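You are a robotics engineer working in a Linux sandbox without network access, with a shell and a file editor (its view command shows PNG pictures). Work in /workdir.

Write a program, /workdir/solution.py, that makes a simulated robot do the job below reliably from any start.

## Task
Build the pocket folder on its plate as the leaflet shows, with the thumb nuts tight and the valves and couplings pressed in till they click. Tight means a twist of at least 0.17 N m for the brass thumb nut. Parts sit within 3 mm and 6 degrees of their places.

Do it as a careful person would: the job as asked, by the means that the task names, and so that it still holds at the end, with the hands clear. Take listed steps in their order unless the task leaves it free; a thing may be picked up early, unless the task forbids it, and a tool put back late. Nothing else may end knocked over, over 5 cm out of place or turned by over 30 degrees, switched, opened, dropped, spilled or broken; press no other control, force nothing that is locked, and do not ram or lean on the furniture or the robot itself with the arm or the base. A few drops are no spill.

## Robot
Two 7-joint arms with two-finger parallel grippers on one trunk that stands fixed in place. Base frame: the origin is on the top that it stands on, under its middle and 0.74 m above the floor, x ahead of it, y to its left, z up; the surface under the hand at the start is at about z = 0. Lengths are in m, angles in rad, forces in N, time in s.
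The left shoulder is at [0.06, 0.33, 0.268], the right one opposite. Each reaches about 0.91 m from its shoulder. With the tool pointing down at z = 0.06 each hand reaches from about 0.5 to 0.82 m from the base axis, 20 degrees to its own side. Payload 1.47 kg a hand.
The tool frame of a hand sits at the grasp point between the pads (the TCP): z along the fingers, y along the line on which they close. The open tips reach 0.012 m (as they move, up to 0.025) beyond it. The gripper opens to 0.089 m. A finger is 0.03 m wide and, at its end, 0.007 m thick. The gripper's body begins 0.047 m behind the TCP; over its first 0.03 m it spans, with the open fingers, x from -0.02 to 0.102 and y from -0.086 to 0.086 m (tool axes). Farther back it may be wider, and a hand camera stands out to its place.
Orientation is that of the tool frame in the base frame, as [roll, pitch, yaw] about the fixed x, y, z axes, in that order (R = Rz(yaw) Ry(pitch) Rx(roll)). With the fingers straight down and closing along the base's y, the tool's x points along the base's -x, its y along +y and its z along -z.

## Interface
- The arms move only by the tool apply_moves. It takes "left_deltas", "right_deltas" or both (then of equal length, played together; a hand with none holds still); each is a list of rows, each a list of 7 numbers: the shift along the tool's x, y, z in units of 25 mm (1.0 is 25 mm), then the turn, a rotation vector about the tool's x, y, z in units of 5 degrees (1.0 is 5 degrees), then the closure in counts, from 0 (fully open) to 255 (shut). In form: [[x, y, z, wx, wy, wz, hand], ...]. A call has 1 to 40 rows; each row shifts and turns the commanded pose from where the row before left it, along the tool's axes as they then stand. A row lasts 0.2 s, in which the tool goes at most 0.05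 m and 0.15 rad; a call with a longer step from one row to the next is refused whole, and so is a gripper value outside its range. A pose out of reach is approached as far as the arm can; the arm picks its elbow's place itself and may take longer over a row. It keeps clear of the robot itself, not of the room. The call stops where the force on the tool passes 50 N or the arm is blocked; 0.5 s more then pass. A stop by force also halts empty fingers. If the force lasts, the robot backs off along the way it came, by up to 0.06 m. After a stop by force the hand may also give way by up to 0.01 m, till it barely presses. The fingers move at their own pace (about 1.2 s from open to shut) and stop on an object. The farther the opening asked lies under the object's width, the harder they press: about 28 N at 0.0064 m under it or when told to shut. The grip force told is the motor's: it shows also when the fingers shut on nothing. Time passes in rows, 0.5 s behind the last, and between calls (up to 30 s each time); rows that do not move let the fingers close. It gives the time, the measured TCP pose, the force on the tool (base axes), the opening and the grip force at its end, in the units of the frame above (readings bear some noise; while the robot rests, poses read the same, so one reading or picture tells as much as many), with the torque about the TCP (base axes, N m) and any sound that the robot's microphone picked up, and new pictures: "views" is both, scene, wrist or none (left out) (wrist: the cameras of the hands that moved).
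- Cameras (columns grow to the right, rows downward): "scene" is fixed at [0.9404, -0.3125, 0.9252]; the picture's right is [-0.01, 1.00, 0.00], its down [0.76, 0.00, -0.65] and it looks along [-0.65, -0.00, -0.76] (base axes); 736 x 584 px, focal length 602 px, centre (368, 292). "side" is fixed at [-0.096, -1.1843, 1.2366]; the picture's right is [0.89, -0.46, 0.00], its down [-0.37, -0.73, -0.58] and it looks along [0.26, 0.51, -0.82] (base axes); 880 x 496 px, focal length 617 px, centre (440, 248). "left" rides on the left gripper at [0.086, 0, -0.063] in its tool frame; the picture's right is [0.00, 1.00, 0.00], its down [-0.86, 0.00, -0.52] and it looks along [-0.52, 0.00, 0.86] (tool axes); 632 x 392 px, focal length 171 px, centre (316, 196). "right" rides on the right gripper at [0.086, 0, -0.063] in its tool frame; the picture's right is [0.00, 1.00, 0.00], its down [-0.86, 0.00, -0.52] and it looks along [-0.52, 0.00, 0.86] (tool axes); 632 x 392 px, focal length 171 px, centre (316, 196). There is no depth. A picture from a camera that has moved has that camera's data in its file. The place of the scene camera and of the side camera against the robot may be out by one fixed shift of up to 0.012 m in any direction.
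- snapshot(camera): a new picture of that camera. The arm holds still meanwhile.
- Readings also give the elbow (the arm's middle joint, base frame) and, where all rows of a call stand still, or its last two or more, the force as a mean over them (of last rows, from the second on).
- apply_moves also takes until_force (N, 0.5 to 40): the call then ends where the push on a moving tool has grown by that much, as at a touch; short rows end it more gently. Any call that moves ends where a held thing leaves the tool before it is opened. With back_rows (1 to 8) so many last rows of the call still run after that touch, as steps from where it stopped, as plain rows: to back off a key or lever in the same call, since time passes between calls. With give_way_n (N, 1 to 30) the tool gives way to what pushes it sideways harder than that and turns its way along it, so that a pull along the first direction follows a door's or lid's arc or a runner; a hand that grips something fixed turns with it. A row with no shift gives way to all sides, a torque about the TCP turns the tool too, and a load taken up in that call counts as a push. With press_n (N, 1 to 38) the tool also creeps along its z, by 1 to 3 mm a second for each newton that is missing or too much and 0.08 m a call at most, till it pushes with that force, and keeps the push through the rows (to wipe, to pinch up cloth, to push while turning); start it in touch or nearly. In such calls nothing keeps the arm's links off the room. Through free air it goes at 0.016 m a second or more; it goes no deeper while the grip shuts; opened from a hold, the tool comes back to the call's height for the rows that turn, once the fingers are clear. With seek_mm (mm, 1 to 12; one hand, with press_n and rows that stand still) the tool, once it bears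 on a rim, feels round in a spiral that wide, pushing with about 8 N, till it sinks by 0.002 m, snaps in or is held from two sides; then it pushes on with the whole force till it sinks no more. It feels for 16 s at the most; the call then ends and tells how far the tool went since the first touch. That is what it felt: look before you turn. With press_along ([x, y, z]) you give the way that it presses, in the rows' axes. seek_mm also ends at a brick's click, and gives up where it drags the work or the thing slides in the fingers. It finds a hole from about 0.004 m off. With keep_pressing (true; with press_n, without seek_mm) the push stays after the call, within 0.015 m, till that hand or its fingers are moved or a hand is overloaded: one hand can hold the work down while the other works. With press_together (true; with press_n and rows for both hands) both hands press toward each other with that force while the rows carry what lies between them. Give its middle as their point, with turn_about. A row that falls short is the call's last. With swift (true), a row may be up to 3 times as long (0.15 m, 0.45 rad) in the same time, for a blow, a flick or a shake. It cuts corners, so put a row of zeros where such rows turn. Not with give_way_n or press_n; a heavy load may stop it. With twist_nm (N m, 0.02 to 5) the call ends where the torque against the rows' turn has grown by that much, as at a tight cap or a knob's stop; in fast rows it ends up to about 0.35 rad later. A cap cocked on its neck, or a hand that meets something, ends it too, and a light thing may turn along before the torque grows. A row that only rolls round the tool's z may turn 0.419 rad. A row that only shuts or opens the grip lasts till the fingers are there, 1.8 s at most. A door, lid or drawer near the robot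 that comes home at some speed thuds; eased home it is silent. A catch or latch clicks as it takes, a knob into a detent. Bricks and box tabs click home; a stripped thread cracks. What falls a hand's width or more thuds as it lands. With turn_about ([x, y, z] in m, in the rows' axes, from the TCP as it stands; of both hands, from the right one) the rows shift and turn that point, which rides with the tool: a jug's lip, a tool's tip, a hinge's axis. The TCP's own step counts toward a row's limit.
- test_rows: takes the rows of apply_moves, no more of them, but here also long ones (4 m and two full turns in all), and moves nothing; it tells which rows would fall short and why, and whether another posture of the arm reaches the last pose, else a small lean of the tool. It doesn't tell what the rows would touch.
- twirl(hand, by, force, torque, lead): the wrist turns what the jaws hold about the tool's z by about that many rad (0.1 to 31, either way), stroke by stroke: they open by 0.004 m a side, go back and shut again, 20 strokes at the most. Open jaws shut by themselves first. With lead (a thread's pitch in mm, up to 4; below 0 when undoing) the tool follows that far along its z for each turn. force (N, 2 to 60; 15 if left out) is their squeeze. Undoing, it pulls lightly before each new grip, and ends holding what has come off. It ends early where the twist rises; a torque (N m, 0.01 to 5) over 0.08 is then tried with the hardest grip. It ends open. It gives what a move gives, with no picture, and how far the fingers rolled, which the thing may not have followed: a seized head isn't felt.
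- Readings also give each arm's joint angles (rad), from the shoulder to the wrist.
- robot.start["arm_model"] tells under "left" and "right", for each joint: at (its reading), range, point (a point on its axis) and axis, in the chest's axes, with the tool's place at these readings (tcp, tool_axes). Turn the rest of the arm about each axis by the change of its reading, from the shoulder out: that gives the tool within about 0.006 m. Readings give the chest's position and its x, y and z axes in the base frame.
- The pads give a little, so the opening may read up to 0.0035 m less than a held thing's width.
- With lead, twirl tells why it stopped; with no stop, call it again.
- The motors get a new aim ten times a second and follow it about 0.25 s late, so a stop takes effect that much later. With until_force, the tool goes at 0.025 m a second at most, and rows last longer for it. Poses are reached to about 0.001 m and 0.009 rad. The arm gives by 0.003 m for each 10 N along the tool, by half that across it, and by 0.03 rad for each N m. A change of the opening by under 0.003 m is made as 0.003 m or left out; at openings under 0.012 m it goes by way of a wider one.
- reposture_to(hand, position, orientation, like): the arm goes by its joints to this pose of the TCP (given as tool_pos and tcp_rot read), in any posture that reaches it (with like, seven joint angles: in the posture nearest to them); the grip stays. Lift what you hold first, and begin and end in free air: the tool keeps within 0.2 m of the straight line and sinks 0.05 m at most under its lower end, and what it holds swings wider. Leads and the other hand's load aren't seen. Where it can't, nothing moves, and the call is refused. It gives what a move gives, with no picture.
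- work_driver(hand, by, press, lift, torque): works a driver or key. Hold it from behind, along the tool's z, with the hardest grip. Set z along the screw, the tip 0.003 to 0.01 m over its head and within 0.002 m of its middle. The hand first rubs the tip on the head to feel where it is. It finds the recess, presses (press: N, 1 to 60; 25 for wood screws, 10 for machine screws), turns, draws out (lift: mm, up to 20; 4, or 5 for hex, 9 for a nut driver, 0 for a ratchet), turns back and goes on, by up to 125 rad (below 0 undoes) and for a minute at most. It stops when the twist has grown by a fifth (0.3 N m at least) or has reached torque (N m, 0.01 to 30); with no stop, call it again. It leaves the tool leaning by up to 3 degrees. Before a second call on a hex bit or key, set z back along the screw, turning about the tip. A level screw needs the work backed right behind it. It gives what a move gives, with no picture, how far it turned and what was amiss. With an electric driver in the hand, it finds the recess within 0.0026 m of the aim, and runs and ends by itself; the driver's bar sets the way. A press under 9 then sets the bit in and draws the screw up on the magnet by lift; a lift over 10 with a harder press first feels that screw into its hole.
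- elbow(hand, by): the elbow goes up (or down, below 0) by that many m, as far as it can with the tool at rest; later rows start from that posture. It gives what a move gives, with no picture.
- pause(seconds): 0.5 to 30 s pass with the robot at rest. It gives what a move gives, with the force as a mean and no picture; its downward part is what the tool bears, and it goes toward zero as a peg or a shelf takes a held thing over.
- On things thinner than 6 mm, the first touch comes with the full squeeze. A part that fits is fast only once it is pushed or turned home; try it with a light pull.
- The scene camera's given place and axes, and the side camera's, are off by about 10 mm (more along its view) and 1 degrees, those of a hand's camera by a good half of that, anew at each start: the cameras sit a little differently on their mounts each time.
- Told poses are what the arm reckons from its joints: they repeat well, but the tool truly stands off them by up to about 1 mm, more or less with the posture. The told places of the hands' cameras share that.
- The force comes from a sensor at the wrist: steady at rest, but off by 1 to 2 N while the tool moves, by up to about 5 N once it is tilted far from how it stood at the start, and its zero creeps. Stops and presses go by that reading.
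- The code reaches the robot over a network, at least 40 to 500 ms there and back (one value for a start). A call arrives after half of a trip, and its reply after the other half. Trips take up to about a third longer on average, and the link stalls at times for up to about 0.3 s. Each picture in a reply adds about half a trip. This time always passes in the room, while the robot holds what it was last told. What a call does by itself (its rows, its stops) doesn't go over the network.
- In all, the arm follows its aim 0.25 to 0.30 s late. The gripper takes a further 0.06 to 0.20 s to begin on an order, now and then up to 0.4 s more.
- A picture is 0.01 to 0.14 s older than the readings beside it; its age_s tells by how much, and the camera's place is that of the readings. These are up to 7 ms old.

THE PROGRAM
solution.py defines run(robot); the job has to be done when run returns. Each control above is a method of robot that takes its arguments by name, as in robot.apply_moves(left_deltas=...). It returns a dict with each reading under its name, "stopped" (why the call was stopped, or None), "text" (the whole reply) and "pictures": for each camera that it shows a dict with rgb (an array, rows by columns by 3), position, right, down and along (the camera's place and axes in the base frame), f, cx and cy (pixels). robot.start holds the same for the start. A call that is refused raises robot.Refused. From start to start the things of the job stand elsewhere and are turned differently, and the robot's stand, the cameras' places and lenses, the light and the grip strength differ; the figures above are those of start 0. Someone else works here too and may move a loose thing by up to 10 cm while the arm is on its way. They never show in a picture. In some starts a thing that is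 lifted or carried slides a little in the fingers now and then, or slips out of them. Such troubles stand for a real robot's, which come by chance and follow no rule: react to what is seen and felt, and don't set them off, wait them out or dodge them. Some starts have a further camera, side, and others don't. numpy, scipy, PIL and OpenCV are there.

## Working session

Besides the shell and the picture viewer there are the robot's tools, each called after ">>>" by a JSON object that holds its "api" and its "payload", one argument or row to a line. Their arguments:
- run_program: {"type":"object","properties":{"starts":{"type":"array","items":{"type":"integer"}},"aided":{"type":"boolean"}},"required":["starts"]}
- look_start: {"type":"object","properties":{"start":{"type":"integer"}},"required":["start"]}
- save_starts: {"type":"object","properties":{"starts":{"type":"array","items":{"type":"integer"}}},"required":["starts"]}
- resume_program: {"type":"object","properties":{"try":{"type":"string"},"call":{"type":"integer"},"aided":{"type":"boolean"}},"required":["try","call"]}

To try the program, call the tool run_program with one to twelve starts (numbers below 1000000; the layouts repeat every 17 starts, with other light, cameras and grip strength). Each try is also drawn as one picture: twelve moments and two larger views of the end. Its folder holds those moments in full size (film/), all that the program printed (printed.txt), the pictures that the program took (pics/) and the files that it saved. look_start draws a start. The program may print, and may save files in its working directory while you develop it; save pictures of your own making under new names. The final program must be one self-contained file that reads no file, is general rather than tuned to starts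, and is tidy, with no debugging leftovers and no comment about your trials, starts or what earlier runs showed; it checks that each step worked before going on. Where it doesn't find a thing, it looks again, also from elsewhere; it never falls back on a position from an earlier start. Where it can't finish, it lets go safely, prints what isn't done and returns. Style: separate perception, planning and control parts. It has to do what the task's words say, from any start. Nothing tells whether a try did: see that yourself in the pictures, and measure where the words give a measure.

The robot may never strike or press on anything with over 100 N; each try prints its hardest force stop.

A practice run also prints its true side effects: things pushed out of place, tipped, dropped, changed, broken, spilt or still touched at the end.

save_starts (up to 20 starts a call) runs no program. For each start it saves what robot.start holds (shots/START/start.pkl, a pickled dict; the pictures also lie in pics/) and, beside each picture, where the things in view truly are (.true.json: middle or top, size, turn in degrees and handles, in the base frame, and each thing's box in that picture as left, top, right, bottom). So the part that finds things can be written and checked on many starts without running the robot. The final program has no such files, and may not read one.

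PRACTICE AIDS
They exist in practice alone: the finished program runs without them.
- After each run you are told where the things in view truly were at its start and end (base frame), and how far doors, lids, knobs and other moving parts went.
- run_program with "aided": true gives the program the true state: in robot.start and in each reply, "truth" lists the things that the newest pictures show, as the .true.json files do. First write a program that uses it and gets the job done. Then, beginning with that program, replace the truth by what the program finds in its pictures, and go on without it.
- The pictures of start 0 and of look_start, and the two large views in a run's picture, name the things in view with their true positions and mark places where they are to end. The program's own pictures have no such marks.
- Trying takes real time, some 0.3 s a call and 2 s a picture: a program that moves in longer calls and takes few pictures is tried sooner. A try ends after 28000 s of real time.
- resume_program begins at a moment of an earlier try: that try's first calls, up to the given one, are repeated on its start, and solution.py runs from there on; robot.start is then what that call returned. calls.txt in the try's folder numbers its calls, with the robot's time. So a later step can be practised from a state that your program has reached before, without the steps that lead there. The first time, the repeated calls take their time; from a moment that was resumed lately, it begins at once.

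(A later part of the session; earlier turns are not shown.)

```bash
cd /workdir; cat src/e1_hand.py src/e2_rig.py
```

```text
# =============================================================================
# Control
# =============================================================================

class Setback(Exception):
    """A step didn't work; the message tells how."""


class Slip(Setback):
    """The held thing has left the fingers."""


class Gone(Setback):
    """A part is not where it was left."""


class Hopeless(Exception):
    """A step can't be done."""


class Hand:
    """One arm with its gripper and camera.  Both hands share the newest readings."""

    ROW_SHIFT, ROW_TURN = 0.025, 5 * DEG
    GIVE = 0.3 * MM
    SQUEEZE = 7 * MM
    TOUCH = 5

    def __init__(self, robot, side, readings):
        self.robot, self.side, self.readings = robot, side, readings
        self.arm = Linkage(side, robot.start)
        self.mount = inverse(self.pose) @ camera_pose(robot.start["pictures"][side])
        self.correction = np.eye(4)
        self.aim, self.asked = self.pose, self.opening
        self.held, self.held_width = None, 0.0
        self._unloaded = np.zeros(3)

    def _read(self, name):
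        return np.array(self.readings[f"{self.side}_{name}"])

    @property
    def pose(self):
        return frame(Rotation.from_euler("xyz", self._read("tcp_rot")).as_matrix(),
                     self._read("tool_pos"))

    @property
    def joints(self):
        return self._read("joint angles") * self.arm.signs

    @property
    def opening(self):
        return float(self._read("grip_width"))

    @property
    def force(self):
        return self._read("contact_force")

    @property
    def load(self):
        """The force on the tool over what it read when it last stood free."""
        return self.force - self._unloaded

    @property
    def load_pose(self):
        return self.pose @ self.held.pose

    def pose_for(self, load_pose):
        return load_pose @ inverse(self.held.pose)

    def _note(self, reply, goal=None, slack=1.5 * MM):
        """Keeps the readings, and the commanded pose as far as it is known."""
        self.readings.update(reply)
        off = np.full(6, np.inf) if goal is None else untwist(inverse(goal) @ self.pose)
        slack += 1.5 * self.GIVE * max(length(self.force) - 2, 0)
        reached = length(off[:3]) < slack and length(off[3:]) < 10 * slack
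        self.aim = goal if reached and not reply["stopped"] else self.pose
        if self.held and (self.opening < self.held_width - 2.5 * MM
                          or "left the tool" in (reply["stopped"] or "")):
            name, self.held = self.held.kind.name, None
            raise Slip(f"the {name} slipped out of the fingers")
        return reply

    def _rows(self, goal, step, roll=0.1):
        away = place_of(goal) - place_of(self.aim)
        turning = untwist(inverse(self.aim) @ goal)[3:]
        count = int(np.clip(np.ceil(max(length(away) / step, length(turning) / roll)), 1, 37))
        rows, pose = [], self.aim
        for _ in range(count):
            six = np.r_[away @ pose[:3, :3], turning] / count
            rows.append(np.r_[six[:3] / self.ROW_SHIFT, six[3:] / self.ROW_TURN])
            pose = pose @ twist(six)
        return rows

    def _play(self, rows, goal, **options):
        closure = np.clip(255 * (1 - self.asked / FULL_OPENING), 0, 255)
        rows = [np.r_[row, closure].tolist() for row in rows]
        return self._note(self.robot.apply_moves(**{f"{self.side}_deltas": rows}, **options), goal)

    def move(self, goal, step=0.025, **options):
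        """Goes straight to a pose and comes to rest there."""
        return self._play(self._rows(goal, step) + [np.zeros(6)] * 2, goal, **options)

    def reach(self, goal, step=0.025, **options):
        """Like move, through free air: not to get there is a setback."""
        for _ in range(3):
            if self.move(goal, step, **options)["stopped"]:
                raise Setback(f"the {self.side} hand met something on its way")
            if self.aim is goal:
                self._unloaded = self.force
                return
        raise Setback(f"the {self.side} hand fell short of its goal")

    def touch(self, goal):
        """Goes slowly toward a pose till something is met; tells whether something was."""
        start, way = self.aim, unit(place_of(goal) - place_of(self.aim))
        stopped = self.move(goal, 2.5 * MM, until_force=self.TOUCH)["stopped"] or ""
        if "row's line" in stopped:
            self.aim = shift(way * (way @ (place_of(self.pose) - place_of(start)))) @ start
        return bool(stopped)

    def set_opening(self, opening):
        if abs(opening - self.asked) > MM:
            self.asked = opening
            self._play([np.zeros(6)], self.aim)

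    def shut_on(self, width):
        """Shuts the fingers as on a thing of that width, and tells where they have stopped."""
        self.set_opening(width - self.SQUEEZE)
        if self.opening > width + 2 * MM:
            self._play([np.zeros(6)] * 4, self.aim)
        return self.opening

    def squeeze(self, width):
        if not -4 * MM < self.shut_on(width) - width < 2 * MM:
            raise Setback(f"the fingers shut to {self.opening / MM:.1f} mm, not {width / MM:.1f} mm")

    def grasp(self, kind, grip, planned):
        """Takes hold of a thing with a grip that was planned for the given pose of the tool."""
        self.squeeze(grip.width)
        along_pads = untwist(inverse(self.pose) @ planned) * (1, 0, 1, 0, 1, 0)
        self.held = Thing(kind, twist(along_pads) @ inverse(grip.tool))
        self.held_width = self.opening

    def let_go(self, opening):
        self.held = None
        self.set_opening(opening)

    def go_by_joints(self, joints):
        goal = self.arm.tool(joints)[0]
        return self._note(self.robot.reposture_to(
            hand=self.side, position=place_of(goal).tolist(),
            orientation=Rotation.from_matrix(goal[:3, :3]).as_euler("xyz").tolist(),
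            like=(joints * self.arm.signs).tolist()), goal, slack=8 * MM)

    def feel_round(self, radius):
        """Feels for a pin under the held thing with a light pressure, then takes that off again."""
        self._play([np.zeros(6)] * 5, None, press_n=9, press_along=(-self.pose[2, :3]).tolist(),
                   seek_mm=radius / MM)
        self.aim = raised(self.pose, -self.GIVE * max(self.load[2], 0))
        self.move(self.pose)

    def push(self, force, lowest):
        """Pushes straight down, up to a force and not below a height; tells whether it clicked.

        The arm gives way sideways under the load, so each step also steers it back.
        """
        line, aim, clicked = self.pose, self.aim, False
        while not clicked and self.load[2] < force and self.pose[2, 3] > lowest:
            line = shift(self.GIVE / 3 * self.load * (1, 1, 0)) @ line
            back = (place_of(line) - place_of(self.pose)) * (1, 1, 0)
            upright = line[:3, :3] @ self.pose[:3, :3].T
            self.aim, aim = aim, frame(upright @ aim[:3, :3], place_of(aim) + back - 1.5 * MM * Z)
            reply = self.move(aim)
            clicked = "heard: snap" in reply["text"] or "heard: click" in reply["text"]
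            if reply["stopped"]:
                return clicked
        self.aim = aim
        self.move(self.pose)
        return clicked

    def roll(self, goal, **options):
        """Turns about the fingers' direction to a pose; tells whether the call ran to its end."""
        rise = self._rows(raised(self.aim, goal[2, 3] - self.aim[2, 3]), 0.025)
        angle = untwist(inverse(self.aim) @ goal)[5]
        count = int(np.ceil(abs(angle) / 0.3 + 1e-6))
        rows = [np.r_[0, 0, 0, 0, 0, angle / count / self.ROW_TURN]] * count
        return not self._play(rise + rows + [np.zeros(6)], goal, **options)["stopped"]

    def picture(self):
        reply = self.robot.snapshot(camera=self.side)
        return reply["pictures"][self.side]


class Rig:
    """Both arms among the things: travels, looks, and keeps the scene up to date."""

    ALL_YAWS = np.arange(0, 360, 30) * DEG
    LOOKING_TILTS, CLOSE_TILTS = np.array([31, 10, 50]) * DEG, np.array([-10, 0]) * DEG

    def __init__(self, robot):
        self.robot, readings = robot, dict(robot.start)
        self.hands = {side: Hand(robot, side, readings) for side in SIDES}
        self.scene = Scene([hand.arm.shoulder for hand in self.hands.values()])
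        self.planner = Planner(self.scene, {side: hand.arm for side, hand in self.hands.items()},
                               self.postures)
        self.active, self.last_spot = "left", np.array([0.3, 0, 0])

    @property
    def postures(self):
        return {side: hand.joints for side, hand in self.hands.items()}

    def travel(self, hand, goals):
        """Goes by the joints to the first of the postures to which a way is found."""
        space = self.planner.space(hand.side, hand.opening, self.scene.obstacles(),
                                   hand.held and hand.held.boxes, self.postures[OTHER[hand.side]])
        self._back_away(hand, space)
        for patience, (index, goal) in itertools.product((40, 1500), enumerate(goals[:4])):
            for variant in range(2 if patience < 100 else 3):
                path = PathPlanner(space, hand.joints, goal).plan(patience, variant)
                if path and self._follow(hand, path):
                    return index
        self.planner.failures += [(hand.side, goal) for goal in goals[:4]]
        raise Setback(f"the {hand.side} arm found no way")

    def _back_away(self, hand, space):
        """Draws a hand back from the other arm where it is too close to it for travelling."""
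        for _ in range(3):
            room = space.arm_room(hand.joints)[0]
            goal = shift(0.03 * self.planner.away_from_other(hand.side, hand.aim)) @ hand.aim
            if room < 0 and room < space.arm_room(hand.joints, shy=0)[0] \
                    and space.tool_room(goal)[0] > PathPlanner.TOOL_MARGIN:
                hand.move(goal)

    def _follow(self, hand, path, splits=3):
        """Goes through the postures, by halves where a step is refused; tells whether it got there."""
        for joints in path:
            try:
                if hand.go_by_joints(joints)["stopped"]:
                    raise Setback(f"the {hand.side} arm was stopped on its way")
            except self.robot.Refused:
                if not (splits and self._follow(hand, [(hand.joints + joints) / 2, joints], splits - 1)):
                    return False
            if not hand.arm.alike(hand.joints, joints):
                return False
        return True

    def lift(self, hand, height=TRAVEL_HEIGHT):
        """Rises straight up till the gripper and its load are so high over the table."""
        boxes = Boxes.joined([gripper(hand.opening).boxes] + ([hand.held.boxes] if hand.held else []))
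        missing = height - boxes.at(hand.pose).floors().min()
        if missing > 5 * MM:
            hand.move(raised(hand.aim, missing))

    def arrive(self, hand, stations):
        """Brings a hand to the hover of the first station to which a way is found."""
        station = stations[self.travel(hand, [station.joints for station in stations])]
        try:
            hand.reach(shift(station.approach.back) @ station.approach.pose)
        except Setback:
            self.planner.failures.append((hand.side, station.joints))
            raise
        return station

    def park(self, hand):
        parked = self.planner.parked[hand.side]
        if not hand.arm.alike(hand.joints, parked):
            self.travel(hand, [parked])

    def use(self, side):
        """Gives a hand, with the other one out of its way."""
        self.park(self.hands[OTHER[side]])
        self.active = side
        return self.hands[side]

    def view(self, hand):
        other = self.hands[OTHER[hand.side]]
        own = arm_balls(hand.arm, hand.joints)[np.flatnonzero(BALL_LINK < 5)]
        balls = np.vstack([MAST_BALLS, own, arm_balls(other.arm, other.joints)])
        return View(hand.picture(), hand.pose, hand.opening, balls, hand.correction)

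    def look(self, side, spot, distance, yaws=ALL_YAWS, tilts=LOOKING_TILTS, overhead=False):
        """A view of a spot from about that far, or None where the arm can't get there."""
        hand = self.hands[side]
        goals = self.planner.lookouts(side, hand.opening, hand.mount, np.asarray(spot, float),
                                      distance, hand.joints, yaws, tilts, overhead)
        try:
            if goals:
                self.travel(self.use(side), goals)
                hand.move(hand.aim)
                return self.view(hand)
        except Setback as setback:
            print(f"no view: {setback}")
        return None

    def look_at(self, spot, distance, **options):
        """A view of a spot with whichever hand can take it, or None."""
        side = self.planner.nearer_side(spot + 0.05 * SIDES[self.active] * Y)
        for side, farther in itertools.product((side, OTHER[side]), (1, 1.25)):
            view = self.look(side, spot, distance * farther, **options)
            if view:
                return view
        return None

    def inspect(self, thing):
        """Looks at a thing from as close by as the fingers allow."""
        view = self.look_at(thing.middle, 0.115, tilts=self.CLOSE_TILTS, overhead=True) \
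            or self.look_at(thing.middle, 0.19)
        if view:
            self.scene.observe(view)
        thing.inspected = True
        if not self.scene.is_sure(thing):
            self.scene.forget(thing)

    def find_fixtures(self):
        """Finds the plate and the leaflet from high up, and calibrates both cameras on the plate."""
        for hand in self.hands.values():
            self.lift(hand, 0.36)
        self.planner.parked = self.postures
        plate, view = self._locate_plate()
        self.scene.plate = Body(PLATE, plate)
        self.planner.choose_parking()
        side = self.planner.nearer_side(place_of(plate))
        leaflet = self._locate_leaflet(side, plate, view)
        self.scene.leaflet = Body(LEAFLET, leaflet @ shift((-0.02, 0, 0)))
        views = self._calibrate(side, plate_is_known=False)
        leaflet = self.scene.plate.pose @ inverse(plate) @ leaflet
        self.scene.leaflet.pose = refine_leaflet(views, leaflet)
        views += self._calibrate(OTHER[side], plate_is_known=True)
        for view in views:
            self.scene.observe(view)

    def _locate_plate(self):
        ahead = np.array([0, -30, 30, -60, 60]) * DEG
        for x, y in ((0.38, 0.15), (0.38, -0.15), (0.33, 0.42), (0.33, -0.42), (0.5, 0), (0.25, 0)):
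            view = self.look("left" if y >= 0 else "right", (x, y, 0), 0.48, ahead)
            evidence, plate = find_plate(view) if view else (0, None)
            if evidence > 0.6:
                return plate, view
        raise Setback("the plate was not found")

    def _locate_leaflet(self, side, plate, view):
        ahead = heading(plate[:3, 0]) + np.array([0, -30, 30, -60, 60]) * DEG
        for x, y in ((0.08, 0), (0.08, 0.1), (0.08, -0.1), (0, 0)):
            evidence, leaflet = find_leaflet([view], plate) if view else (0, None)
            if evidence > 0.7 and Outline(view, LEAFLET, leaflet).share > 0.6:
                return leaflet
            view = self.look(side, carry(plate, (x, y, 0)), 0.48, ahead)
        raise Setback("the leaflet was not found")

    def _calibrate(self, side, plate_is_known):
        hand, plate, views = self.hands[side], self.scene.plate, []
        first = heading(hand.pose[:3, 0])
        for k, (distance, tilt) in enumerate(((0.27, 31), (0.2, 5), (0.25, 31), (0.19, 15), (0.24, 40),
                                              (0.3, 20), (0.22, 20), (0.26, 5))):
            yaws = first + (72 * k + 36 * (k > 4) + np.array([0, -20, 20])) * DEG
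            view = self.look(side, plate.middle, distance, yaws, np.array([tilt, 20]) * DEG)
            views += [view] if view else []
            if len(views) >= 4 and k >= 4:
                hand.correction, pose = calibrate(views, plate.pose, plate_is_known)
                if np.mean([Outline(view, PLATE, pose).evidence() for view in views]) > 0.6:
                    plate.pose = plate.pose if plate_is_known else pose
                    return views
        raise Setback(f"the {side} camera could not be calibrated on the plate")

    def search(self, kinds, centre, radius=0.63, height=0.24, enough=np.inf):
        """Looks over the unseen table round a centre till enough things of each kind are found."""
        scene = self.scene
        for _ in range(45):
            lacking = [kind for kind in kinds if len(scene.sure(kind)) < min(scene.wanted(kind), enough)]
            if not lacking:
                return True
            doubtful = [thing for kind in lacking for thing in scene.at_hand(kind)
                        if not scene.is_sure(thing)]
            complete = all(len(scene.at_hand(kind)) >= min(scene.wanted(kind), enough)
                           for kind in lacking)
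            spot = None if doubtful and complete \
                else scene.next_spot(centre, radius, SIDES[self.active])
            if spot is not None:
                view = self.look_at(spot, height)
                if view:
                    scene.observe(view)
            elif doubtful:
                here = place_of(self.hands[self.active].pose)
                self.inspect(min(doubtful, key=lambda thing: length(thing.middle - here)))
            else:
                break
        return False
```

```bash
cd /workdir; cat src/f_fitter.py src/g_job.py dev/hooks.py dev/spies.py dev/lib.py dev/rl.py dev/data.py dev/ed.py dev/lg.sh
```

```text
class Fitter:
    """Takes parts up and brings them home; checks each step, and starts over where it fails."""

    TRIES = 9
    SEATED = 2.2 * MM
    THREAD, PITCH, TIGHT = 6 * MM, 1 * MM, 0.25
    MOUTH, DETENT = 2.3 * MM, 4.7 * MM
    NUDGE, HELD_PUSH, FULL_PUSH = 8, 24, 41

    def __init__(self, rig):
        self.rig, self.scene, self.planner = rig, rig.scene, rig.planner

    def fit(self, kind, base, offset):
        """Brings a part of a kind to its seat on a base, and gives it as it sits there."""
        for _ in range(self.TRIES):
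            try:
                goals = spins(kind, base.pose @ offset)
                transfer = self._plan(kind, goals)
                hand = self._take(transfer)
                if transfer.goals is goals:
                    return self._install(hand, base, goals)
                self._lay_down(hand, transfer.goals)
            except Setback as setback:
                print(f"{kind.name}: {setback}")
                self.recover(setback)
        raise Setback(f"the {kind.name} could not be fitted")

    def _plan(self, kind, goals):
        self.rig.search([kind], self.rig.last_spot, enough=len(self.scene.at_hand(kind)))
        for height in (None, 0.24, 0.19):
            if height:
                self.scene.forget_seen()
                self.rig.search([kind], self.rig.last_spot, height=height,
                                enough=len(self.scene.sure(kind)) + 1)
            transfer = self.planner.next_transfer(self.scene.sure(kind), goals, self.rig.postures)
            if transfer:
                return transfer
        raise Hopeless(f"no {kind.name} was found that can be taken")

    def _take(self, transfer):
        """Picks a thing up after a last look at it, and gives the hand that holds it."""
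        thing, grip, station = transfer.thing, transfer.grip, transfer.station
        hand = self.rig.use(station.side)
        hand.set_opening(station.approach.opening)
        self.rig.last_spot = thing.middle
        self.rig.arrive(hand, [station])
        if not self.scene.confirm(self.rig.view(hand), thing):
            raise Setback("it doesn't lie where it was seen")
        approach = approach_to_take(thing, grip, self.scene.obstacles(but=thing))
        if not approach or distance_between(approach.pose, station.approach.pose) > 0.015:
            raise Setback("it lies otherwise than it seemed")
        hover = shift(approach.back) @ approach.pose
        hand.set_opening(approach.opening)
        hand.reach(hover)
        try:
            hand.reach(approach.pose, until_force=hand.TOUCH + 2)
            hand.grasp(thing.kind, grip, approach.pose)
        except Setback:
            self.planner.failures.append((hand.side, station.joints))
            hand.set_opening(approach.opening)
            hand.move(hover)
            raise
        self.scene.loose.remove(thing)
        hand.reach(hover)
        self.rig.lift(hand)
        return hand

    def _bring(self, hand, goals, leeways=(0,)):
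        """Carries the held thing to a hover over one of the goals, and gives that goal."""
        for leeway in leeways:
            stations = self.planner.placings(hand.side, hand.held, hand.held_width,
                                             [raised(goal, leeway) for goal in goals], hand.joints)
            if stations:
                return raised(self.rig.arrive(hand, stations).approach.pose @ hand.held.pose, -leeway)
        raise Setback("it can't be brought to its place as it is held")

    def _line_up(self, hand, goal, base=None):
        """Measures the held thing and its base anew, and holds it just over its goal."""
        view, held = self.rig.view(hand), hand.held
        evidence, pose = measure_in_hand(view, held)
        if evidence > 0.7 * held.kind.chance:
            held.pose = pose
        if base in self.scene.fitted:
            others = self.scene.bodies(but=base) + [Body(held.shape, hand.load_pose)]
            pose = measure_seated(view, base, others)
            goal, base.pose = pose @ inverse(base.pose) @ goal, pose
        grip = Grip(0, inverse(held.pose), hand.held_width)
        started = raised(goal, self.DETENT if held.kind in PLUGS else 0)
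        if base and not approaches_to_leave(held.kind, grip, [started], self.scene.obstacles(), -MM):
            raise Setback("it has slid too far in the fingers")
        hand.reach(hand.pose_for(raised(goal, held.kind.entry + 5 * MM if base else 0.015)))
        return goal

    @staticmethod
    def _lower(hand, goal):
        """Lowers the held thing till it touches, and tells how high over its goal it stands."""
        hand.touch(raised(hand.aim, goal[2, 3] - (hand.aim @ hand.held.pose)[2, 3] - 2.5 * MM))
        return hand.load_pose[2, 3] - goal[2, 3]

    def _leave(self, hand):
        hand.let_go(hand.held_width + RELEASE)
        hand.move(raised(hand.aim, HOVER))

    def _lay_down(self, hand, goals):
        goal = self._line_up(hand, self._bring(hand, goals, (0, 6 * MM, 12 * MM)))
        self._lower(hand, goal)
        thing = Thing(hand.held.kind, goal, support=3 * Scene.SURE)
        self.scene.loose.append(thing)
        self._leave(hand)
        self.scene.confirm(self.rig.view(hand), thing)
        self.rig.lift(hand)

    def _install(self, hand, base, goals):
        kind = hand.held.kind
        goal = self._bring(hand, goals)
        for attempt in range(4):
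            goal = self._line_up(hand, goal, base)
            if self._find_hole(hand, goal) if kind in PLUGS else self._find_pins(hand, goal, attempt):
                break
            hand.move(hand.pose_for(raised(goal, hand.load_pose[2, 3] - goal[2, 3] + 3 * MM)))
            hand.reach(hand.pose_for(raised(goal, kind.entry + 0.02)))
        else:
            raise Setback("it doesn't go into its place")
        thing = Thing(kind, goal)
        if kind in PLUGS:
            self._plug_in(hand, thing)
        else:
            self._leave(hand)
            self._verify(hand, Thing(kind, raised(goal, self.THREAD)) if kind is NUT else thing)
            self.scene.fitted.append(thing)
        return thing

    def _find_pins(self, hand, goal, attempt):
        """Brings the held thing down onto its pins; tells whether it went there."""
        kind = hand.held.kind
        home = self.SEATED + (self.THREAD if kind is NUT else 0)
        height = self._lower(hand, goal)
        for _ in range(2):
            if home < height < kind.entry + 3 * MM:
                hand.feel_round((3 + attempt) * MM)
                height = self._lower(hand, goal)
        return height < home

    def _find_hole(self, hand, goal):
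        """Tries the held plug at its hole and close round it; tells whether its stem went in."""
        entry = hand.held.kind.entry
        for x, y in np.vstack([(0, 0), circle(1.6 * MM, corners=6)[[0, 3, 1, 4, 2, 5]]]):
            hand.reach(hand.pose_for(shift((x, y, entry + 4 * MM)) @ goal))
            if self._lower(hand, goal) > entry + 3 * MM:
                return False
            if hand.load_pose[2, 3] - goal[2, 3] > entry - self.MOUTH:
                hand.push(self.NUDGE, hand.pose_for(raised(goal, self.DETENT))[2, 3])
            if hand.load_pose[2, 3] - goal[2, 3] < entry - self.MOUTH:
                return True
        return False

    def _plug_in(self, hand, plug):
        """Pushes a plug home as it is held, or where the grip is too weak for that, from above."""
        self.scene.fitted.append(plug)
        try:
            clicked = hand.push(self.HELD_PUSH, hand.pose_for(raised(plug.pose, -MM))[2, 3])
        except Slip:
            clicked = False
        self._leave(hand)
        self.rig.lift(hand)
        used = []
        for _ in range(0 if clicked else 5):
            try:
                if self._press_home(plug, used):
                    return
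            except Gone:
                self.scene.fitted.remove(plug)
                raise
            except Setback as setback:
                print(f"{plug.kind.name}: {setback}")
        if not clicked:
            raise Hopeless(f"a {plug.kind.name} stands in its hole but doesn't click")

    def _press_home(self, plug, used):
        """Takes a plug that stands in its hole by the neck and pushes; tells whether it is home.

        The fingers set it straight as they shut, so they come from another side each time.
        """
        kind, opening = plug.kind, 32 * MM
        height = kind.shoulder + tip_reach(kind.neck) - tip_reach(opening)
        self.rig.lift(self.rig.hands[self.rig.active])
        stations = self.planner.overheads(plug, height, opening, self.rig.postures)
        if not stations:
            raise Hopeless(f"no hand can press the {kind.name} in")
        stations.sort(key=lambda station: station.cost + 3 * sum(
            (station.approach.pose[:3, 1] @ axis) ** 2 for axis in used[-1:]))
        hand = self.rig.use(stations[0].side)
        hand.set_opening(opening)
        home = self.rig.arrive(hand, [each for each in stations if each.side == hand.side]).approach.pose
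        used.append(home[:3, 1])
        try:
            for height in (self.DETENT + 2 * MM, kind.entry):
                hand.set_opening(opening)
                hand.reach(raised(home, height), until_force=hand.TOUCH)
                if hand.shut_on(kind.neck) < kind.neck + 2 * MM:
                    break
            if hand.opening < kind.neck - 4 * MM:
                raise Gone("it doesn't stand in its hole")
            clicked = hand.push(self.FULL_PUSH, home[2, 3] - 1.5 * MM)
            return clicked or -MM < hand.pose[2, 3] - home[2, 3] < 2.2 * MM
        finally:
            hand.set_opening(opening)
            hand.move(raised(home, HOVER))

    def _verify(self, hand, thing):
        """Makes sure with a picture, or with a second one from above, that a thing sits in place."""
        rivals = [raised(thing.pose, height) for height in (5 * MM, thing.kind.entry)]
        rivals.append(thing.pose @ turn(Z, np.pi))
        view = self.rig.view(hand)
        self.rig.lift(hand)
        if not stands_at(view, thing, self.scene.bodies(), rivals):
            view = self.rig.look_at(thing.middle, 0.16)
            if view and not stands_at(view, thing, self.scene.bodies(), rivals):
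                raise Setback("it doesn't show in its place")

    def tighten(self, nut):
        """Screws down a nut that sits on its stud."""
        top = self.THREAD
        for _ in range(4):
            try:
                options = self.planner.turnings(nut, self.rig.postures)
                if not options:
                    raise Hopeless("no hand can turn the nut")
                station, roll = options[0]
                hand = self.rig.use(station.side)
                hand.set_opening(station.approach.opening)
                self.rig.arrive(hand, [station])
                top = self._turn_till_tight(hand, station.approach, roll, top)
                hand.move(raised(hand.aim, HOVER))
                return self._verify(hand, nut)
            except Setback as setback:
                print(f"thumb nut: {setback}")
                self.planner.failures += [(station.side, station.joints)] * 2
                self.recover(setback)
        raise Hopeless("a thumb nut could not be tightened")

    def _turn_till_tight(self, hand, approach, roll, top):
        """Turns stroke by stroke, following the thread down, till the twist has risen twice."""
        def pose(angle, height):
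            return raised(approach.pose, height) @ turn(Z, angle)

        hand.reach(pose(0, top), until_force=hand.TOUCH + 2)
        stops, fall = 0, self.PITCH * roll / np.pi
        for _ in range(int(2 * self.THREAD / fall)):
            hand.roll(pose(-roll, top))
            if distance_between(hand.pose, pose(-roll, top)) > 1.5 * MM:
                hand.reach(pose(-roll, top))
            hand.squeeze(NUT_WIDTH)
            top = max(top - fall, 0)
            stops = 0 if hand.roll(pose(roll, top), twist_nm=self.TIGHT) else stops + 1
            hand.set_opening(approach.opening)
            if stops == 2:
                return top
        raise Setback("it doesn't come up tight")

    def recover(self, setback=None):
        """Lays down what is held, lifts the hands clear, and looks round where it went wrong."""
        self.rig.last_spot = place_of(self.rig.hands[self.rig.active].pose)
        for hand in self.rig.hands.values():
            try:
                self.rig.lift(hand)
                if hand.held:
                    self._put_away(hand)
            except Setback as further:
                setback = further
        if setback:
            view = self.rig.look_at(self.rig.last_spot * (1, 1, 0), 0.2)
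            if view:
                self.scene.observe(view)

    def _put_away(self, hand):
        for poses in self.planner.resting_poses(hand.held.kind):
            try:
                return self._lay_down(hand, poses)
            except Slip:
                raise
            except Setback:
                self.rig.lift(hand)
        raise Hopeless(f"the {hand.held.kind.name} can't be laid down")


# =============================================================================
# The job
# =============================================================================

def steps(fitter):
    """The leaflet's steps in their order, as (name, action)."""
    plate, fitted = fitter.scene.plate, {}

    def fit(kind, offset, base=None):
        def action():
            fitted.setdefault(kind, []).append(
                fitter.fit(kind, fitted[base[0]][base[1]] if base else plate, offset))
        return kind.name, action

    yield fit(TEMPLATE, TEMPLATE_SEAT)
    for kind, i in ((LONG_BAR, 0), (LONG_BAR, 3), (SHORT_BAR, 1), (SHORT_BAR, 2)):
        yield fit(kind, BAR_SEATS[i])
    for seat in CYLINDER_SEATS:
        yield fit(CYLINDER, seat)
    for i, seat in enumerate(CYLINDER_SEATS):
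        yield fit(NUT, seat @ NUT_SEAT)
        yield "tighten", lambda: fitter.tighten(fitted[NUT][-1])
    for i in range(4):
        yield fit(VALVE, VALVE_SEAT, (CYLINDER, i))
    yield fit(MANIFOLD, MANIFOLD_SEAT)
    yield fit(RED_COUPLING, RED_SEAT, (MANIFOLD, 0))
    yield fit(GREEN_COUPLING, GREEN_SEAT, (MANIFOLD, 0))


def run(robot):
    rig = Rig(robot)
    fitter = Fitter(rig)
    try:
        rig.find_fixtures()
        rig.search(KINDS, rig.scene.plate.middle)
        for name, action in steps(fitter):
            action()
    except (Setback, Hopeless) as trouble:
        print(f"gave up: {trouble}")
    fitter.recover()
    for hand in rig.hands.values():
        rig.park(hand)
# development only: logs calls and views
exec(open('/workdir/dev/lib.py').read())
import traceback,inspect,shutil
LOG=dict(views=[],marks=[]); CALLS=[int(os.environ.get('CALL0',0))]; T0=time.time(); OUT=open('log.txt','w',buffering=1)
shutil.copytree('/workdir/src','src_used',dirs_exist_ok=True)
_print=print
def note(*a): _print(*a,file=OUT)
def print(*a,**k): _print('[%d]'%CALLS[0],*a,**k); note('PRINT',*a)
def who():
    f=sys._getframe(2); names=[]
    while f and len(names)<3:
        n=f.f_code.co_name
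        if f.f_code.co_filename.startswith('/workdir/src') and not n.startswith(('_play','_note','<','move','_follow','go_by','picture','view','action')): names.append(n)
        f=f.f_back
    return '<'.join(names)
class Proxy:
    def __init__(s,r): s._r=r; s.start=r.start; s.Refused=r.Refused
    def __getattr__(s,n):
        f=getattr(s._r,n)
        def g(**k):
            CALLS[0]+=1
            try: o=f(**k)
            except s.Refused as e: CALLS[0]-=1; note(CALLS[0],'REFUSED',n,who(),str(e)[:30],np.round(k.get('position',0),3),np.round(k.get('like',0),2)); LOG.setdefault('refused',[]).append((k,RIGS[-1].postures,RIGS[-1].hands[k.get('hand','left')].opening)); raise
            side=k.get('hand') or k.get('camera') or ('left' if 'left_deltas' in k else 'right')
            if 'truth' in o and o['truth']: LOG['truth']=o['truth']
            if n=='test_rows': return o
            if n=='snapshot': note(CALLS[0],'snap',side,who(),'view',len(LOG['views'])); return o
            extra=[l for l in o['text'].split('\n') if not l.startswith(('left_','right_','chest','clock','stops so far','hardest press')) and 'joints allow' not in l]
            note('%d %.0fs %s %s %s'%(CALLS[0],o['clock'],side[0],n[:5],who()),np.round(np.array(o[side+'_tool_pos'])*1000,1),'F',o[side+'_contact_force'],'T',o[side+'_torque'],'w',o[side+'_grip_width'],*[e[:200] for e in extra],*(['q',o[side+'_joint angles']] if n[:5]=='repos' or 'roll' in who() else []))
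            LOG['clock']=o['clock']
            return o
        return g
_view=Rig.view; _init=View.__init__
def init(s,picture,tool,opening,balls,correction):
    _init(s,picture,tool,opening,balls,correction); p=dict(picture); p['rgb']=cv2.imencode('.png',picture['rgb'])[1]; s.raw=dict(call=CALLS[0],picture=p,tool=tool,opening=opening,balls=balls)
View.__init__=init
def view(s,hand):
    v=_view(s,hand); v.raw.update(side=hand.side,tag=who(),held=hand.held and (hand.held.kind.name,hand.held.pose.copy()),state=state(s),truth=LOG.get('truth'),joints=s.postures); LOG['views'].append(v.raw); return v
Rig.view=view
def state(rig):
    sc=rig.scene; return dict(plate=sc.plate and sc.plate.pose,leaflet=sc.leaflet and sc.leaflet.pose,loose=[(t.kind.name,t.pose,t.evidence,t.pixel,t.support) for t in sc.loose],fitted=[(t.kind.name,t.pose) for t in sc.fitted],corr={k:h.correction for k,h in rig.hands.items()},ground=np.array(sc.ground))
RIGS=[]; _rinit=Rig.__init__
def rinit(s,robot): _rinit(s,robot); RIGS.append(s)
Rig.__init__=rinit
def spy(owner,name,show):
    f=owner[name] if isinstance(owner,dict) else inspect.getattr_static(owner,name); static=isinstance(f,staticmethod); f=f.__func__ if static else f
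    def g(*a,**k):
        t=time.process_time(); r=f(*a,**k)
        try: note('   #',name,show(r,*a),*(['cpu %.1f'%(time.process_time()-t)] if time.process_time()-t>1 else []))
        except Exception as e: note('   # spy',name,repr(e))
        return r
    if isinstance(owner,dict): owner[name]=g
    else: setattr(owner,name,staticmethod(g) if static else g)
def six(a,b): return np.round(untwist(inverse(a)@b)/[MM,MM,MM,DEG,DEG,DEG],1)
def tdesc(p): return 'None' if not p else '%s %s c%.1f tilt%.0f op%.0f at %s'%(p.thing.kind.name,p.station.side,p.cost,np.degrees(np.arcsin(p.station.approach.pose[2,0])),(p.station.approach.opening-p.grip.width)/MM,np.round(p.thing.middle,3))
exec(open('/workdir/dev/spies.py').read())
def dump(robot):
    sys.stdout.flush()
    LOG['start']={k:v for k,v in robot.start.items() if k!='pictures'}; LOG['end']=state(RIGS[-1]); LOG['mount']={k:h.mount for k,h in RIGS[-1].hands.items()}
    pickle.dump(LOG,open('log.pkl','wb')); print('fitted %d, clock %.0f cpu %.0f real %.0f views %d'%(len(LOG['end']['fitted']),LOG.get('clock',0),time.process_time(),time.time()-T0,len(LOG['views'])))
def logged(job):
    def run(robot):
        try: job(Proxy(robot))
        except Exception: print(traceback.format_exc()[-400:])
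        finally: dump(robot)
    return run
def devjob(order):
    def job(robot):
        rig=Rig(robot); f=Fitter(rig); rig.find_fixtures(); rig.search(KINDS,rig.scene.plate.middle); done={}
        for name,kind,base,seat in order:
            try:
                if base is None or base in done:
                    done[name]=f.fit(kind,done[base] if base else rig.scene.plate,seat)
                    if kind is NUT: f.tighten(done[name])
            except (Setback,Hopeless) as e:
                print('STOP',name,e); return
        for h in rig.hands.values(): rig.park(h)
    return logged(job)
ORDER=[('t',TEMPLATE,None,TEMPLATE_SEAT)]+[('b%d'%i,k,None,BAR_SEATS[i]) for k,i in ((LONG_BAR,0),(LONG_BAR,3),(SHORT_BAR,1),(SHORT_BAR,2))]+[('c%d'%i,CYLINDER,None,s) for i,s in enumerate(CYLINDER_SEATS)]+[('n%d'%i,NUT,None,s@NUT_SEAT) for i,s in enumerate(CYLINDER_SEATS)]+[('v%d'%i,VALVE,'c%d'%i,VALVE_SEAT) for i in range(4)]+[('m',MANIFOLD,None,MANIFOLD_SEAT),('r',RED_COUPLING,'m',RED_SEAT),('g',GREEN_COUPLING,'m',GREEN_SEAT)]
def only(*names): return devjob([o for o in ORDER if o[0] in names])
KN={k.name:k for k in KINDS}
def resumed(folder,call,body):
    """Rebuilds the rig as it was at a call of an earlier try, then runs body(rig,fitter)."""
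    CALLS[0]=call
    def job(robot):
        L=pickle.load(open('/workdir/runs/%s/log.pkl'%folder,'rb')); st=[v['state'] for v in L['views'] if v['call']<=call][-1]; held=[v['held'] for v in L['views'] if v['call']<=call][-1]
        start={**L['start'],**robot.start}; start['arm_model']=L['start']['arm_model']; start['pictures']={}
        for s in SIDES:
            c=frame(Rotation.from_euler('xyz',start[s+'_tcp_rot']).as_matrix(),start[s+'_tool_pos'])@L['mount'][s]
            start['pictures'][s]=dict(right=c[:3,0],down=c[:3,1],along=c[:3,2],position=c[:3,3])
        robot.start=start; rig=Rig(robot); sc=rig.scene
        sc.plate=Body(PLATE,st['plate']); rig.planner.choose_parking(); sc.leaflet=Body(LEAFLET,st['leaflet'])
        sc.loose=[Thing(KN[n],*r) for n,*r in st['loose']]; sc.fitted=[Thing(KN[n],T) for n,T in st['fitted']]; sc.ground=list(st['ground'])
        for s,h in rig.hands.items(): h.correction=st['corr'][s]
        rig.active=max(SIDES,key=lambda s:np.abs(rig.postures[s]-rig.planner.parked[s]).max()); h=rig.hands[rig.active]
        if held and start[h.side+'_gripper_force']>8 and h.opening>0.005: h.held=Thing(KN[held[0]],held[1]); h.held_width=h.opening; h.asked=h.opening-h.SQUEEZE
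        body(rig,Fitter(rig))
    return logged(job)
G=globals()
spy(Fitter,'_plan',lambda r,s,kind,goals: ('RELAY ' if r.goals is not goals else '')+tdesc(r))
spy(Fitter,'_lower',lambda r,hand,goal:'height %.1f off %s'%(r/MM,six(goal,hand.load_pose)))
spy(Planner,'turnings',lambda r,*a:[(s.side,round(s.cost,1),round(x,1)) for s,x in r[:3]])
spy(Scene,'confirm',lambda r,s,view,thing:'%s ev %.2f sup %.0f %s'%(r,Outline(view,thing.shape,thing.pose).evidence(),thing.support,np.round(thing.middle,4)))
spy(G,'measure_in_hand',lambda r,view,held:'ev %.2f (was %.2f) moved %s'%(r[0],Outline(view,held.shape,view.tool@held.pose).evidence(),np.round(untwist(r[1]@inverse(held.pose))/[MM,MM,MM,DEG,DEG,DEG],1)))
spy(G,'measure_seated',lambda r,view,body,others:'ev %.2f %s'%(Outline(view,body.shape,r,others).evidence(),six(body.pose,r)))
spy(G,'stands_at',lambda r,view,thing,*a:'%s %s'%(thing.kind.name,r))
spy(Rig,'search',lambda r,s,*a:'%s lacks %s'%(r,[(k.name,s.scene.wanted(k)-len(s.scene.sure(k))) for k in KINDS if len(s.scene.sure(k))<s.scene.wanted(k)]))
spy(Hand,'push',lambda r,s,f,low:'%s height %.1f'%(r,(s.pose[2,3]-low)/MM-2.5))
spy(Rig,'inspect',lambda r,s,t:'%s %s sup %.0f px %.2f ev %.2f %s'%(t.kind.name,np.round(t.middle,3),t.support,t.pixel/MM,t.evidence,'' if t in s.scene.loose else 'GONE'))
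spy(Fitter,'_find_hole',lambda r,s,hand,goal:'%s off %s'%(r,six(goal,hand.load_pose)))
import glob,pickle,sys,time,json,os
for _f in sorted(glob.glob('/workdir/src/*.py')): exec(compile(open(_f).read(),_f,'exec'))
from PIL import Image
np.set_printoptions(precision=4,suppress=True,linewidth=200)
def save(a,p): Image.fromarray(np.clip(a,0,255).astype(np.uint8)).save(p)
def tile(ims,n):
    ims=list(ims)
    while len(ims)%n: ims.append(ims[0]*0)
    return np.vstack([np.hstack(ims[i:i+n]) for i in range(0,len(ims),n)])
# loads run logs
exec(open('/workdir/dev/data.py').read())
KN={k.name:k for k in KINDS}
def rundir(n,s=None): return sorted(glob.glob('/workdir/runs/%03d_start%s'%(n,'*' if s is None else s)))[0]
def runlog(d):
    L=pickle.load(open(d+'/log.pkl','rb')); V=[]
    for r in L['views']:
        if r['picture']['rgb'].ndim<3: r['picture']['rgb']=cv2.imdecode(r['picture']['rgb'],1)
        v=View(r['picture'],r['tool'],r['opening'],r['balls'],L['end']['corr'][r['side']]); v.__dict__.update(side=r['side'],tag=r['tag'],call=r['call'],held=r['held'],state=r['state'],truth=r.get('truth'),joints=r.get('joints')); V.append(v)
    return L,V
def scene_of(L,st):
    arms={s:Linkage(s,L['start']) for s in SIDES}; sc=Scene([a.shoulder for a in arms.values()])
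    sc.plate=Body(PLATE,st['plate']); sc.leaflet=Body(LEAFLET,st['leaflet'])
    sc.loose=[Thing(KN[n],*r) for n,*r in st['loose']]; sc.fitted=[Thing(KN[n],T) for n,T in st['fitted']]; sc.ground=list(st['ground'])
    for t in sc.loose: t.inspected=True
    return sc,arms
exec(open('/workdir/dev/lib.py').read())
def load(k):
    L=pickle.load(open(f'/workdir/data/{k}.pkl','rb')); arms={s:Linkage(s,L['start']) for s in ('left','right')}
    views=[]
    for s in L['shots']:
        c=s['cam']
        if c=='scene': continue
        rd=s['rd']; tool=frame(Rotation.from_euler('xyz',rd[c+'_tcp_rot']).as_matrix(),rd[c+'_tool_pos'])
        balls=[MAST_BALLS]
        for side,a in arms.items():
            b=arm_balls(a,np.array(rd[side+'_joint angles'])*a.signs)
            balls.append(b if side!=c else b[:len(BALL_LINK)][BALL_LINK<5])
        v=View(s['pic'],tool,rd[c+'_grip_width'],np.vstack(balls),np.eye(4)); v.side=c; v.tag=s['tag']; views.append(v)
    return L,views
def draw(v,items,scale=1,col=(255,0,255)):
    im=cv2.resize(v.colours.astype(np.uint8),None,fx=scale,fy=scale,interpolation=cv2.INTER_CUBIC)
    for shape,T in items:
        for x,y in Outline(v,shape,T).pixels*scale-.5: cv2.circle(im,(int(x*16),int(y*16)),12,col,-1,cv2.LINE_AA,4)
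    return im
def zoom(v,items,C,size,n=400,col=(255,0,255)):
    C=np.array(C); a=unit(C-v.eye); up=Z if abs(a[2])<0.97 else v.pose[:3,1]; r=unit(np.cross(a,up)); d=np.cross(a,r)
    g=(np.arange(n)+.5)/n*size-size/2; im=np.clip(v.sample(v.project(C+g[None,:,None]*r+g[:,None,None]*d)[0],method=cv2.INTER_CUBIC),0,255).astype(np.uint8).copy()
    D=length(C-v.eye)
    for shape,T in items:
        P=carry(T,Outline(v,shape,T).local)-v.eye
        for x,y in np.c_[P@r,P@d]/(P@a)[:,None]*D/size*n+n/2-.5:
            if 0<=x<n and 0<=y<n: cv2.circle(im,(int(x*16),int(y*16)),12,col,-1,cv2.LINE_AA,4)
    return im
def loadcal(k):
    L,views=load(k); CAL=pickle.load(open('/workdir/data/cal.pkl','rb'))
    near='right' if CAL[k,'left'][1][1,3]<0 else 'left'
    for v in views: v.correct(CAL[k,v.side][0])
    return L,views,CAL[k,near][1],near
def sub(path, old, new, count=1):
    path='/workdir/src/'+path if '/' not in path else path
    s=open(path).read(); assert old in s, (path, old); open(path,'w').write(s.replace(old,new,count))
def between(path, start, end, new):
    path='/workdir/src/'+path if '/' not in path else path
    s=open(path).read(); a=s.index(start); b=len(s) if end is None else s.index(end,a+1); open(path,'w').write(s[:a]+new+s[b:])
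#!/bin/bash
# lg.sh run start fromcall tocall ; T=1 keeps torques
awk -v a=${3:-0} -v b=${4:-99999} '$1 ~ /^[0-9]+$/ {c=$1} c>=a && c<=b' runs/$(printf %03d $1)_start$2/log.txt | sed -E -e 's/<fit<job//; s/<job<run//; s/; the commanded pose.*//; s/apply //; s/, /,/g; s/ \((left|right) hand\)//; s/the force on the tool changed by as much as was asked/touch/; s/<_install//; s/ +/ /g' | if [ -z "$T" ]; then sed -e 's/ T \[[^]]*\]//'; else cat; fi | cut -c1-${W:-170}
```

```bash
cd /workdir; cat dev/t22.py dev/t21.py dev/t18.py; ls runs | tail -30; ls -la pics | tail
```

```text
exec(open('/workdir/dev/rl.py').read())
ims=[]
for s,c in ((45,217),(36,339),(53,339),(46,289)):
    L,V=runlog(rundir(29,s))
    v=[v for v in V if v.call==c][0]; k=KN[v.held[0]]
    e,p=measure_in_hand(v,Thing(k,v.held[1])); T=v.tool@p; print(e,np.round(p[:3,3]/MM,1),np.round(carry(inverse(T),v.eye)/MM))
    # rectify onto the plane through the axis that faces the eye
    eye=carry(inverse(T),v.eye); r=unit(np.cross(Z,eye)); g=np.arange(-15,15,0.06)*MM; h=np.arange(36,-16,-0.06)*MM
    P=carry(T,g[None,:,None]*r+h[:,None,None]*Z); im=np.clip(v.sample(v.project(P)[0],method=cv2.INTER_CUBIC)*1.3,0,255).astype(np.uint8).copy()
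    for z in range(-15,36,5): cv2.line(im,(0,int((36-z)/0.06)),(40,int((36-z)/0.06)),(255,255,0)); cv2.putText(im,str(z),(42,int((36-z)/0.06)+4),0,0.4,(255,255,0))
    for x in (-4.7,-3.75,3.75,4.7):
        im[::12,int((x+15)/0.06)]=(0,255,255)
    ims.append(im[:,50:-50] if False else im)
save(np.hstack(ims)[:, :],'/workdir/pics/a.png')
print(L['truth'][:1], [t for t in L['truth'] if 'coupling' in t['name']][:1] if 'name' in L['truth'][0] else '')
exec(open('/workdir/dev/rl.py').read())
n=int(sys.argv[1]); ims=[]
for s in sys.argv[2:]:
    L,V=runlog(rundir(n,s))
    for v in V:
        if v.held and 'coupling' in v.held[0] and '_install' in v.tag:
            T=v.tool@v.held[1]; im=zoom(v,[],carry(T,(0,0,0.008)),0.06,250); cv2.putText(im,'%s %d'%(s,v.call),(2,12),0,0.4,(255,255,0),1); ims.append(im)
save(tile(ims,6),'/workdir/pics/a.png')
exec(open('/workdir/dev/t15.py').read().split("if __name__")[0])
R=[]
for k,v,T in items():
    C=carry(T,VALVE.shape.middle); px=v.pixel_size(C); P=[fit([v],VALVE.shape,t) for t in (T,flipped(T))]
    R.append([k,px/MM,np.degrees(v.slant(C)),Outline(v,VALVE.shape,P[0]).evidence()]+[right_way_round(v,VALVE,p,[])[:3,2]@T[:3,2] for p in P])
R=np.array(R)
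for lo,hi in ((0,.95),(.95,1.2),(1.2,1.5),(1.5,2)):
    m=(R[:,1]>lo)&(R[:,1]<=hi); print(lo,hi,m.sum(),(R[m,4:]<=0).sum(0),np.percentile(R[m,3],[5,25,50,75]))
021_start37
021_start40
022_start34
022_start37
023_start43
023_start44
023_start45
023_start46
023_start47
023_start48
023_start49
023_start50
024_start44
025_start43
025_start44
025_start45
025_start46
025_start47
025_start48
026_start46
027_start46
028_start44
029_start36
029_start43
029_start44
029_start45
029_start46
029_start47
029_start48
029_start53
-rw-r--r--  1 agent agent 1403825 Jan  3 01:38 l2.png
-rw-r--r--  1 agent agent  699031 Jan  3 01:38 l3.png
-rw-r--r--  1 agent agent  785385 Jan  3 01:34 leaf.png
-rw-r--r--  1 agent agent 2413001 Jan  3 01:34 m0.png
-rw-r--r--  1 agent agent 2298727 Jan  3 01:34 m1.png
-rw-r--r--  1 agent agent 2401107 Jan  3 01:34 m2.png
-rw-r--r--  1 agent agent 2348279 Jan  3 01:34 m3.png
-rw-r--r--  1 agent agent 3516310 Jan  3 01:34 s0.png
-rw-r--r--  1 agent agent 2110100 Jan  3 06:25 tab_a.png
-rw-r--r--  1 agent agent 1842324 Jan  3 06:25 tab_b.png
```

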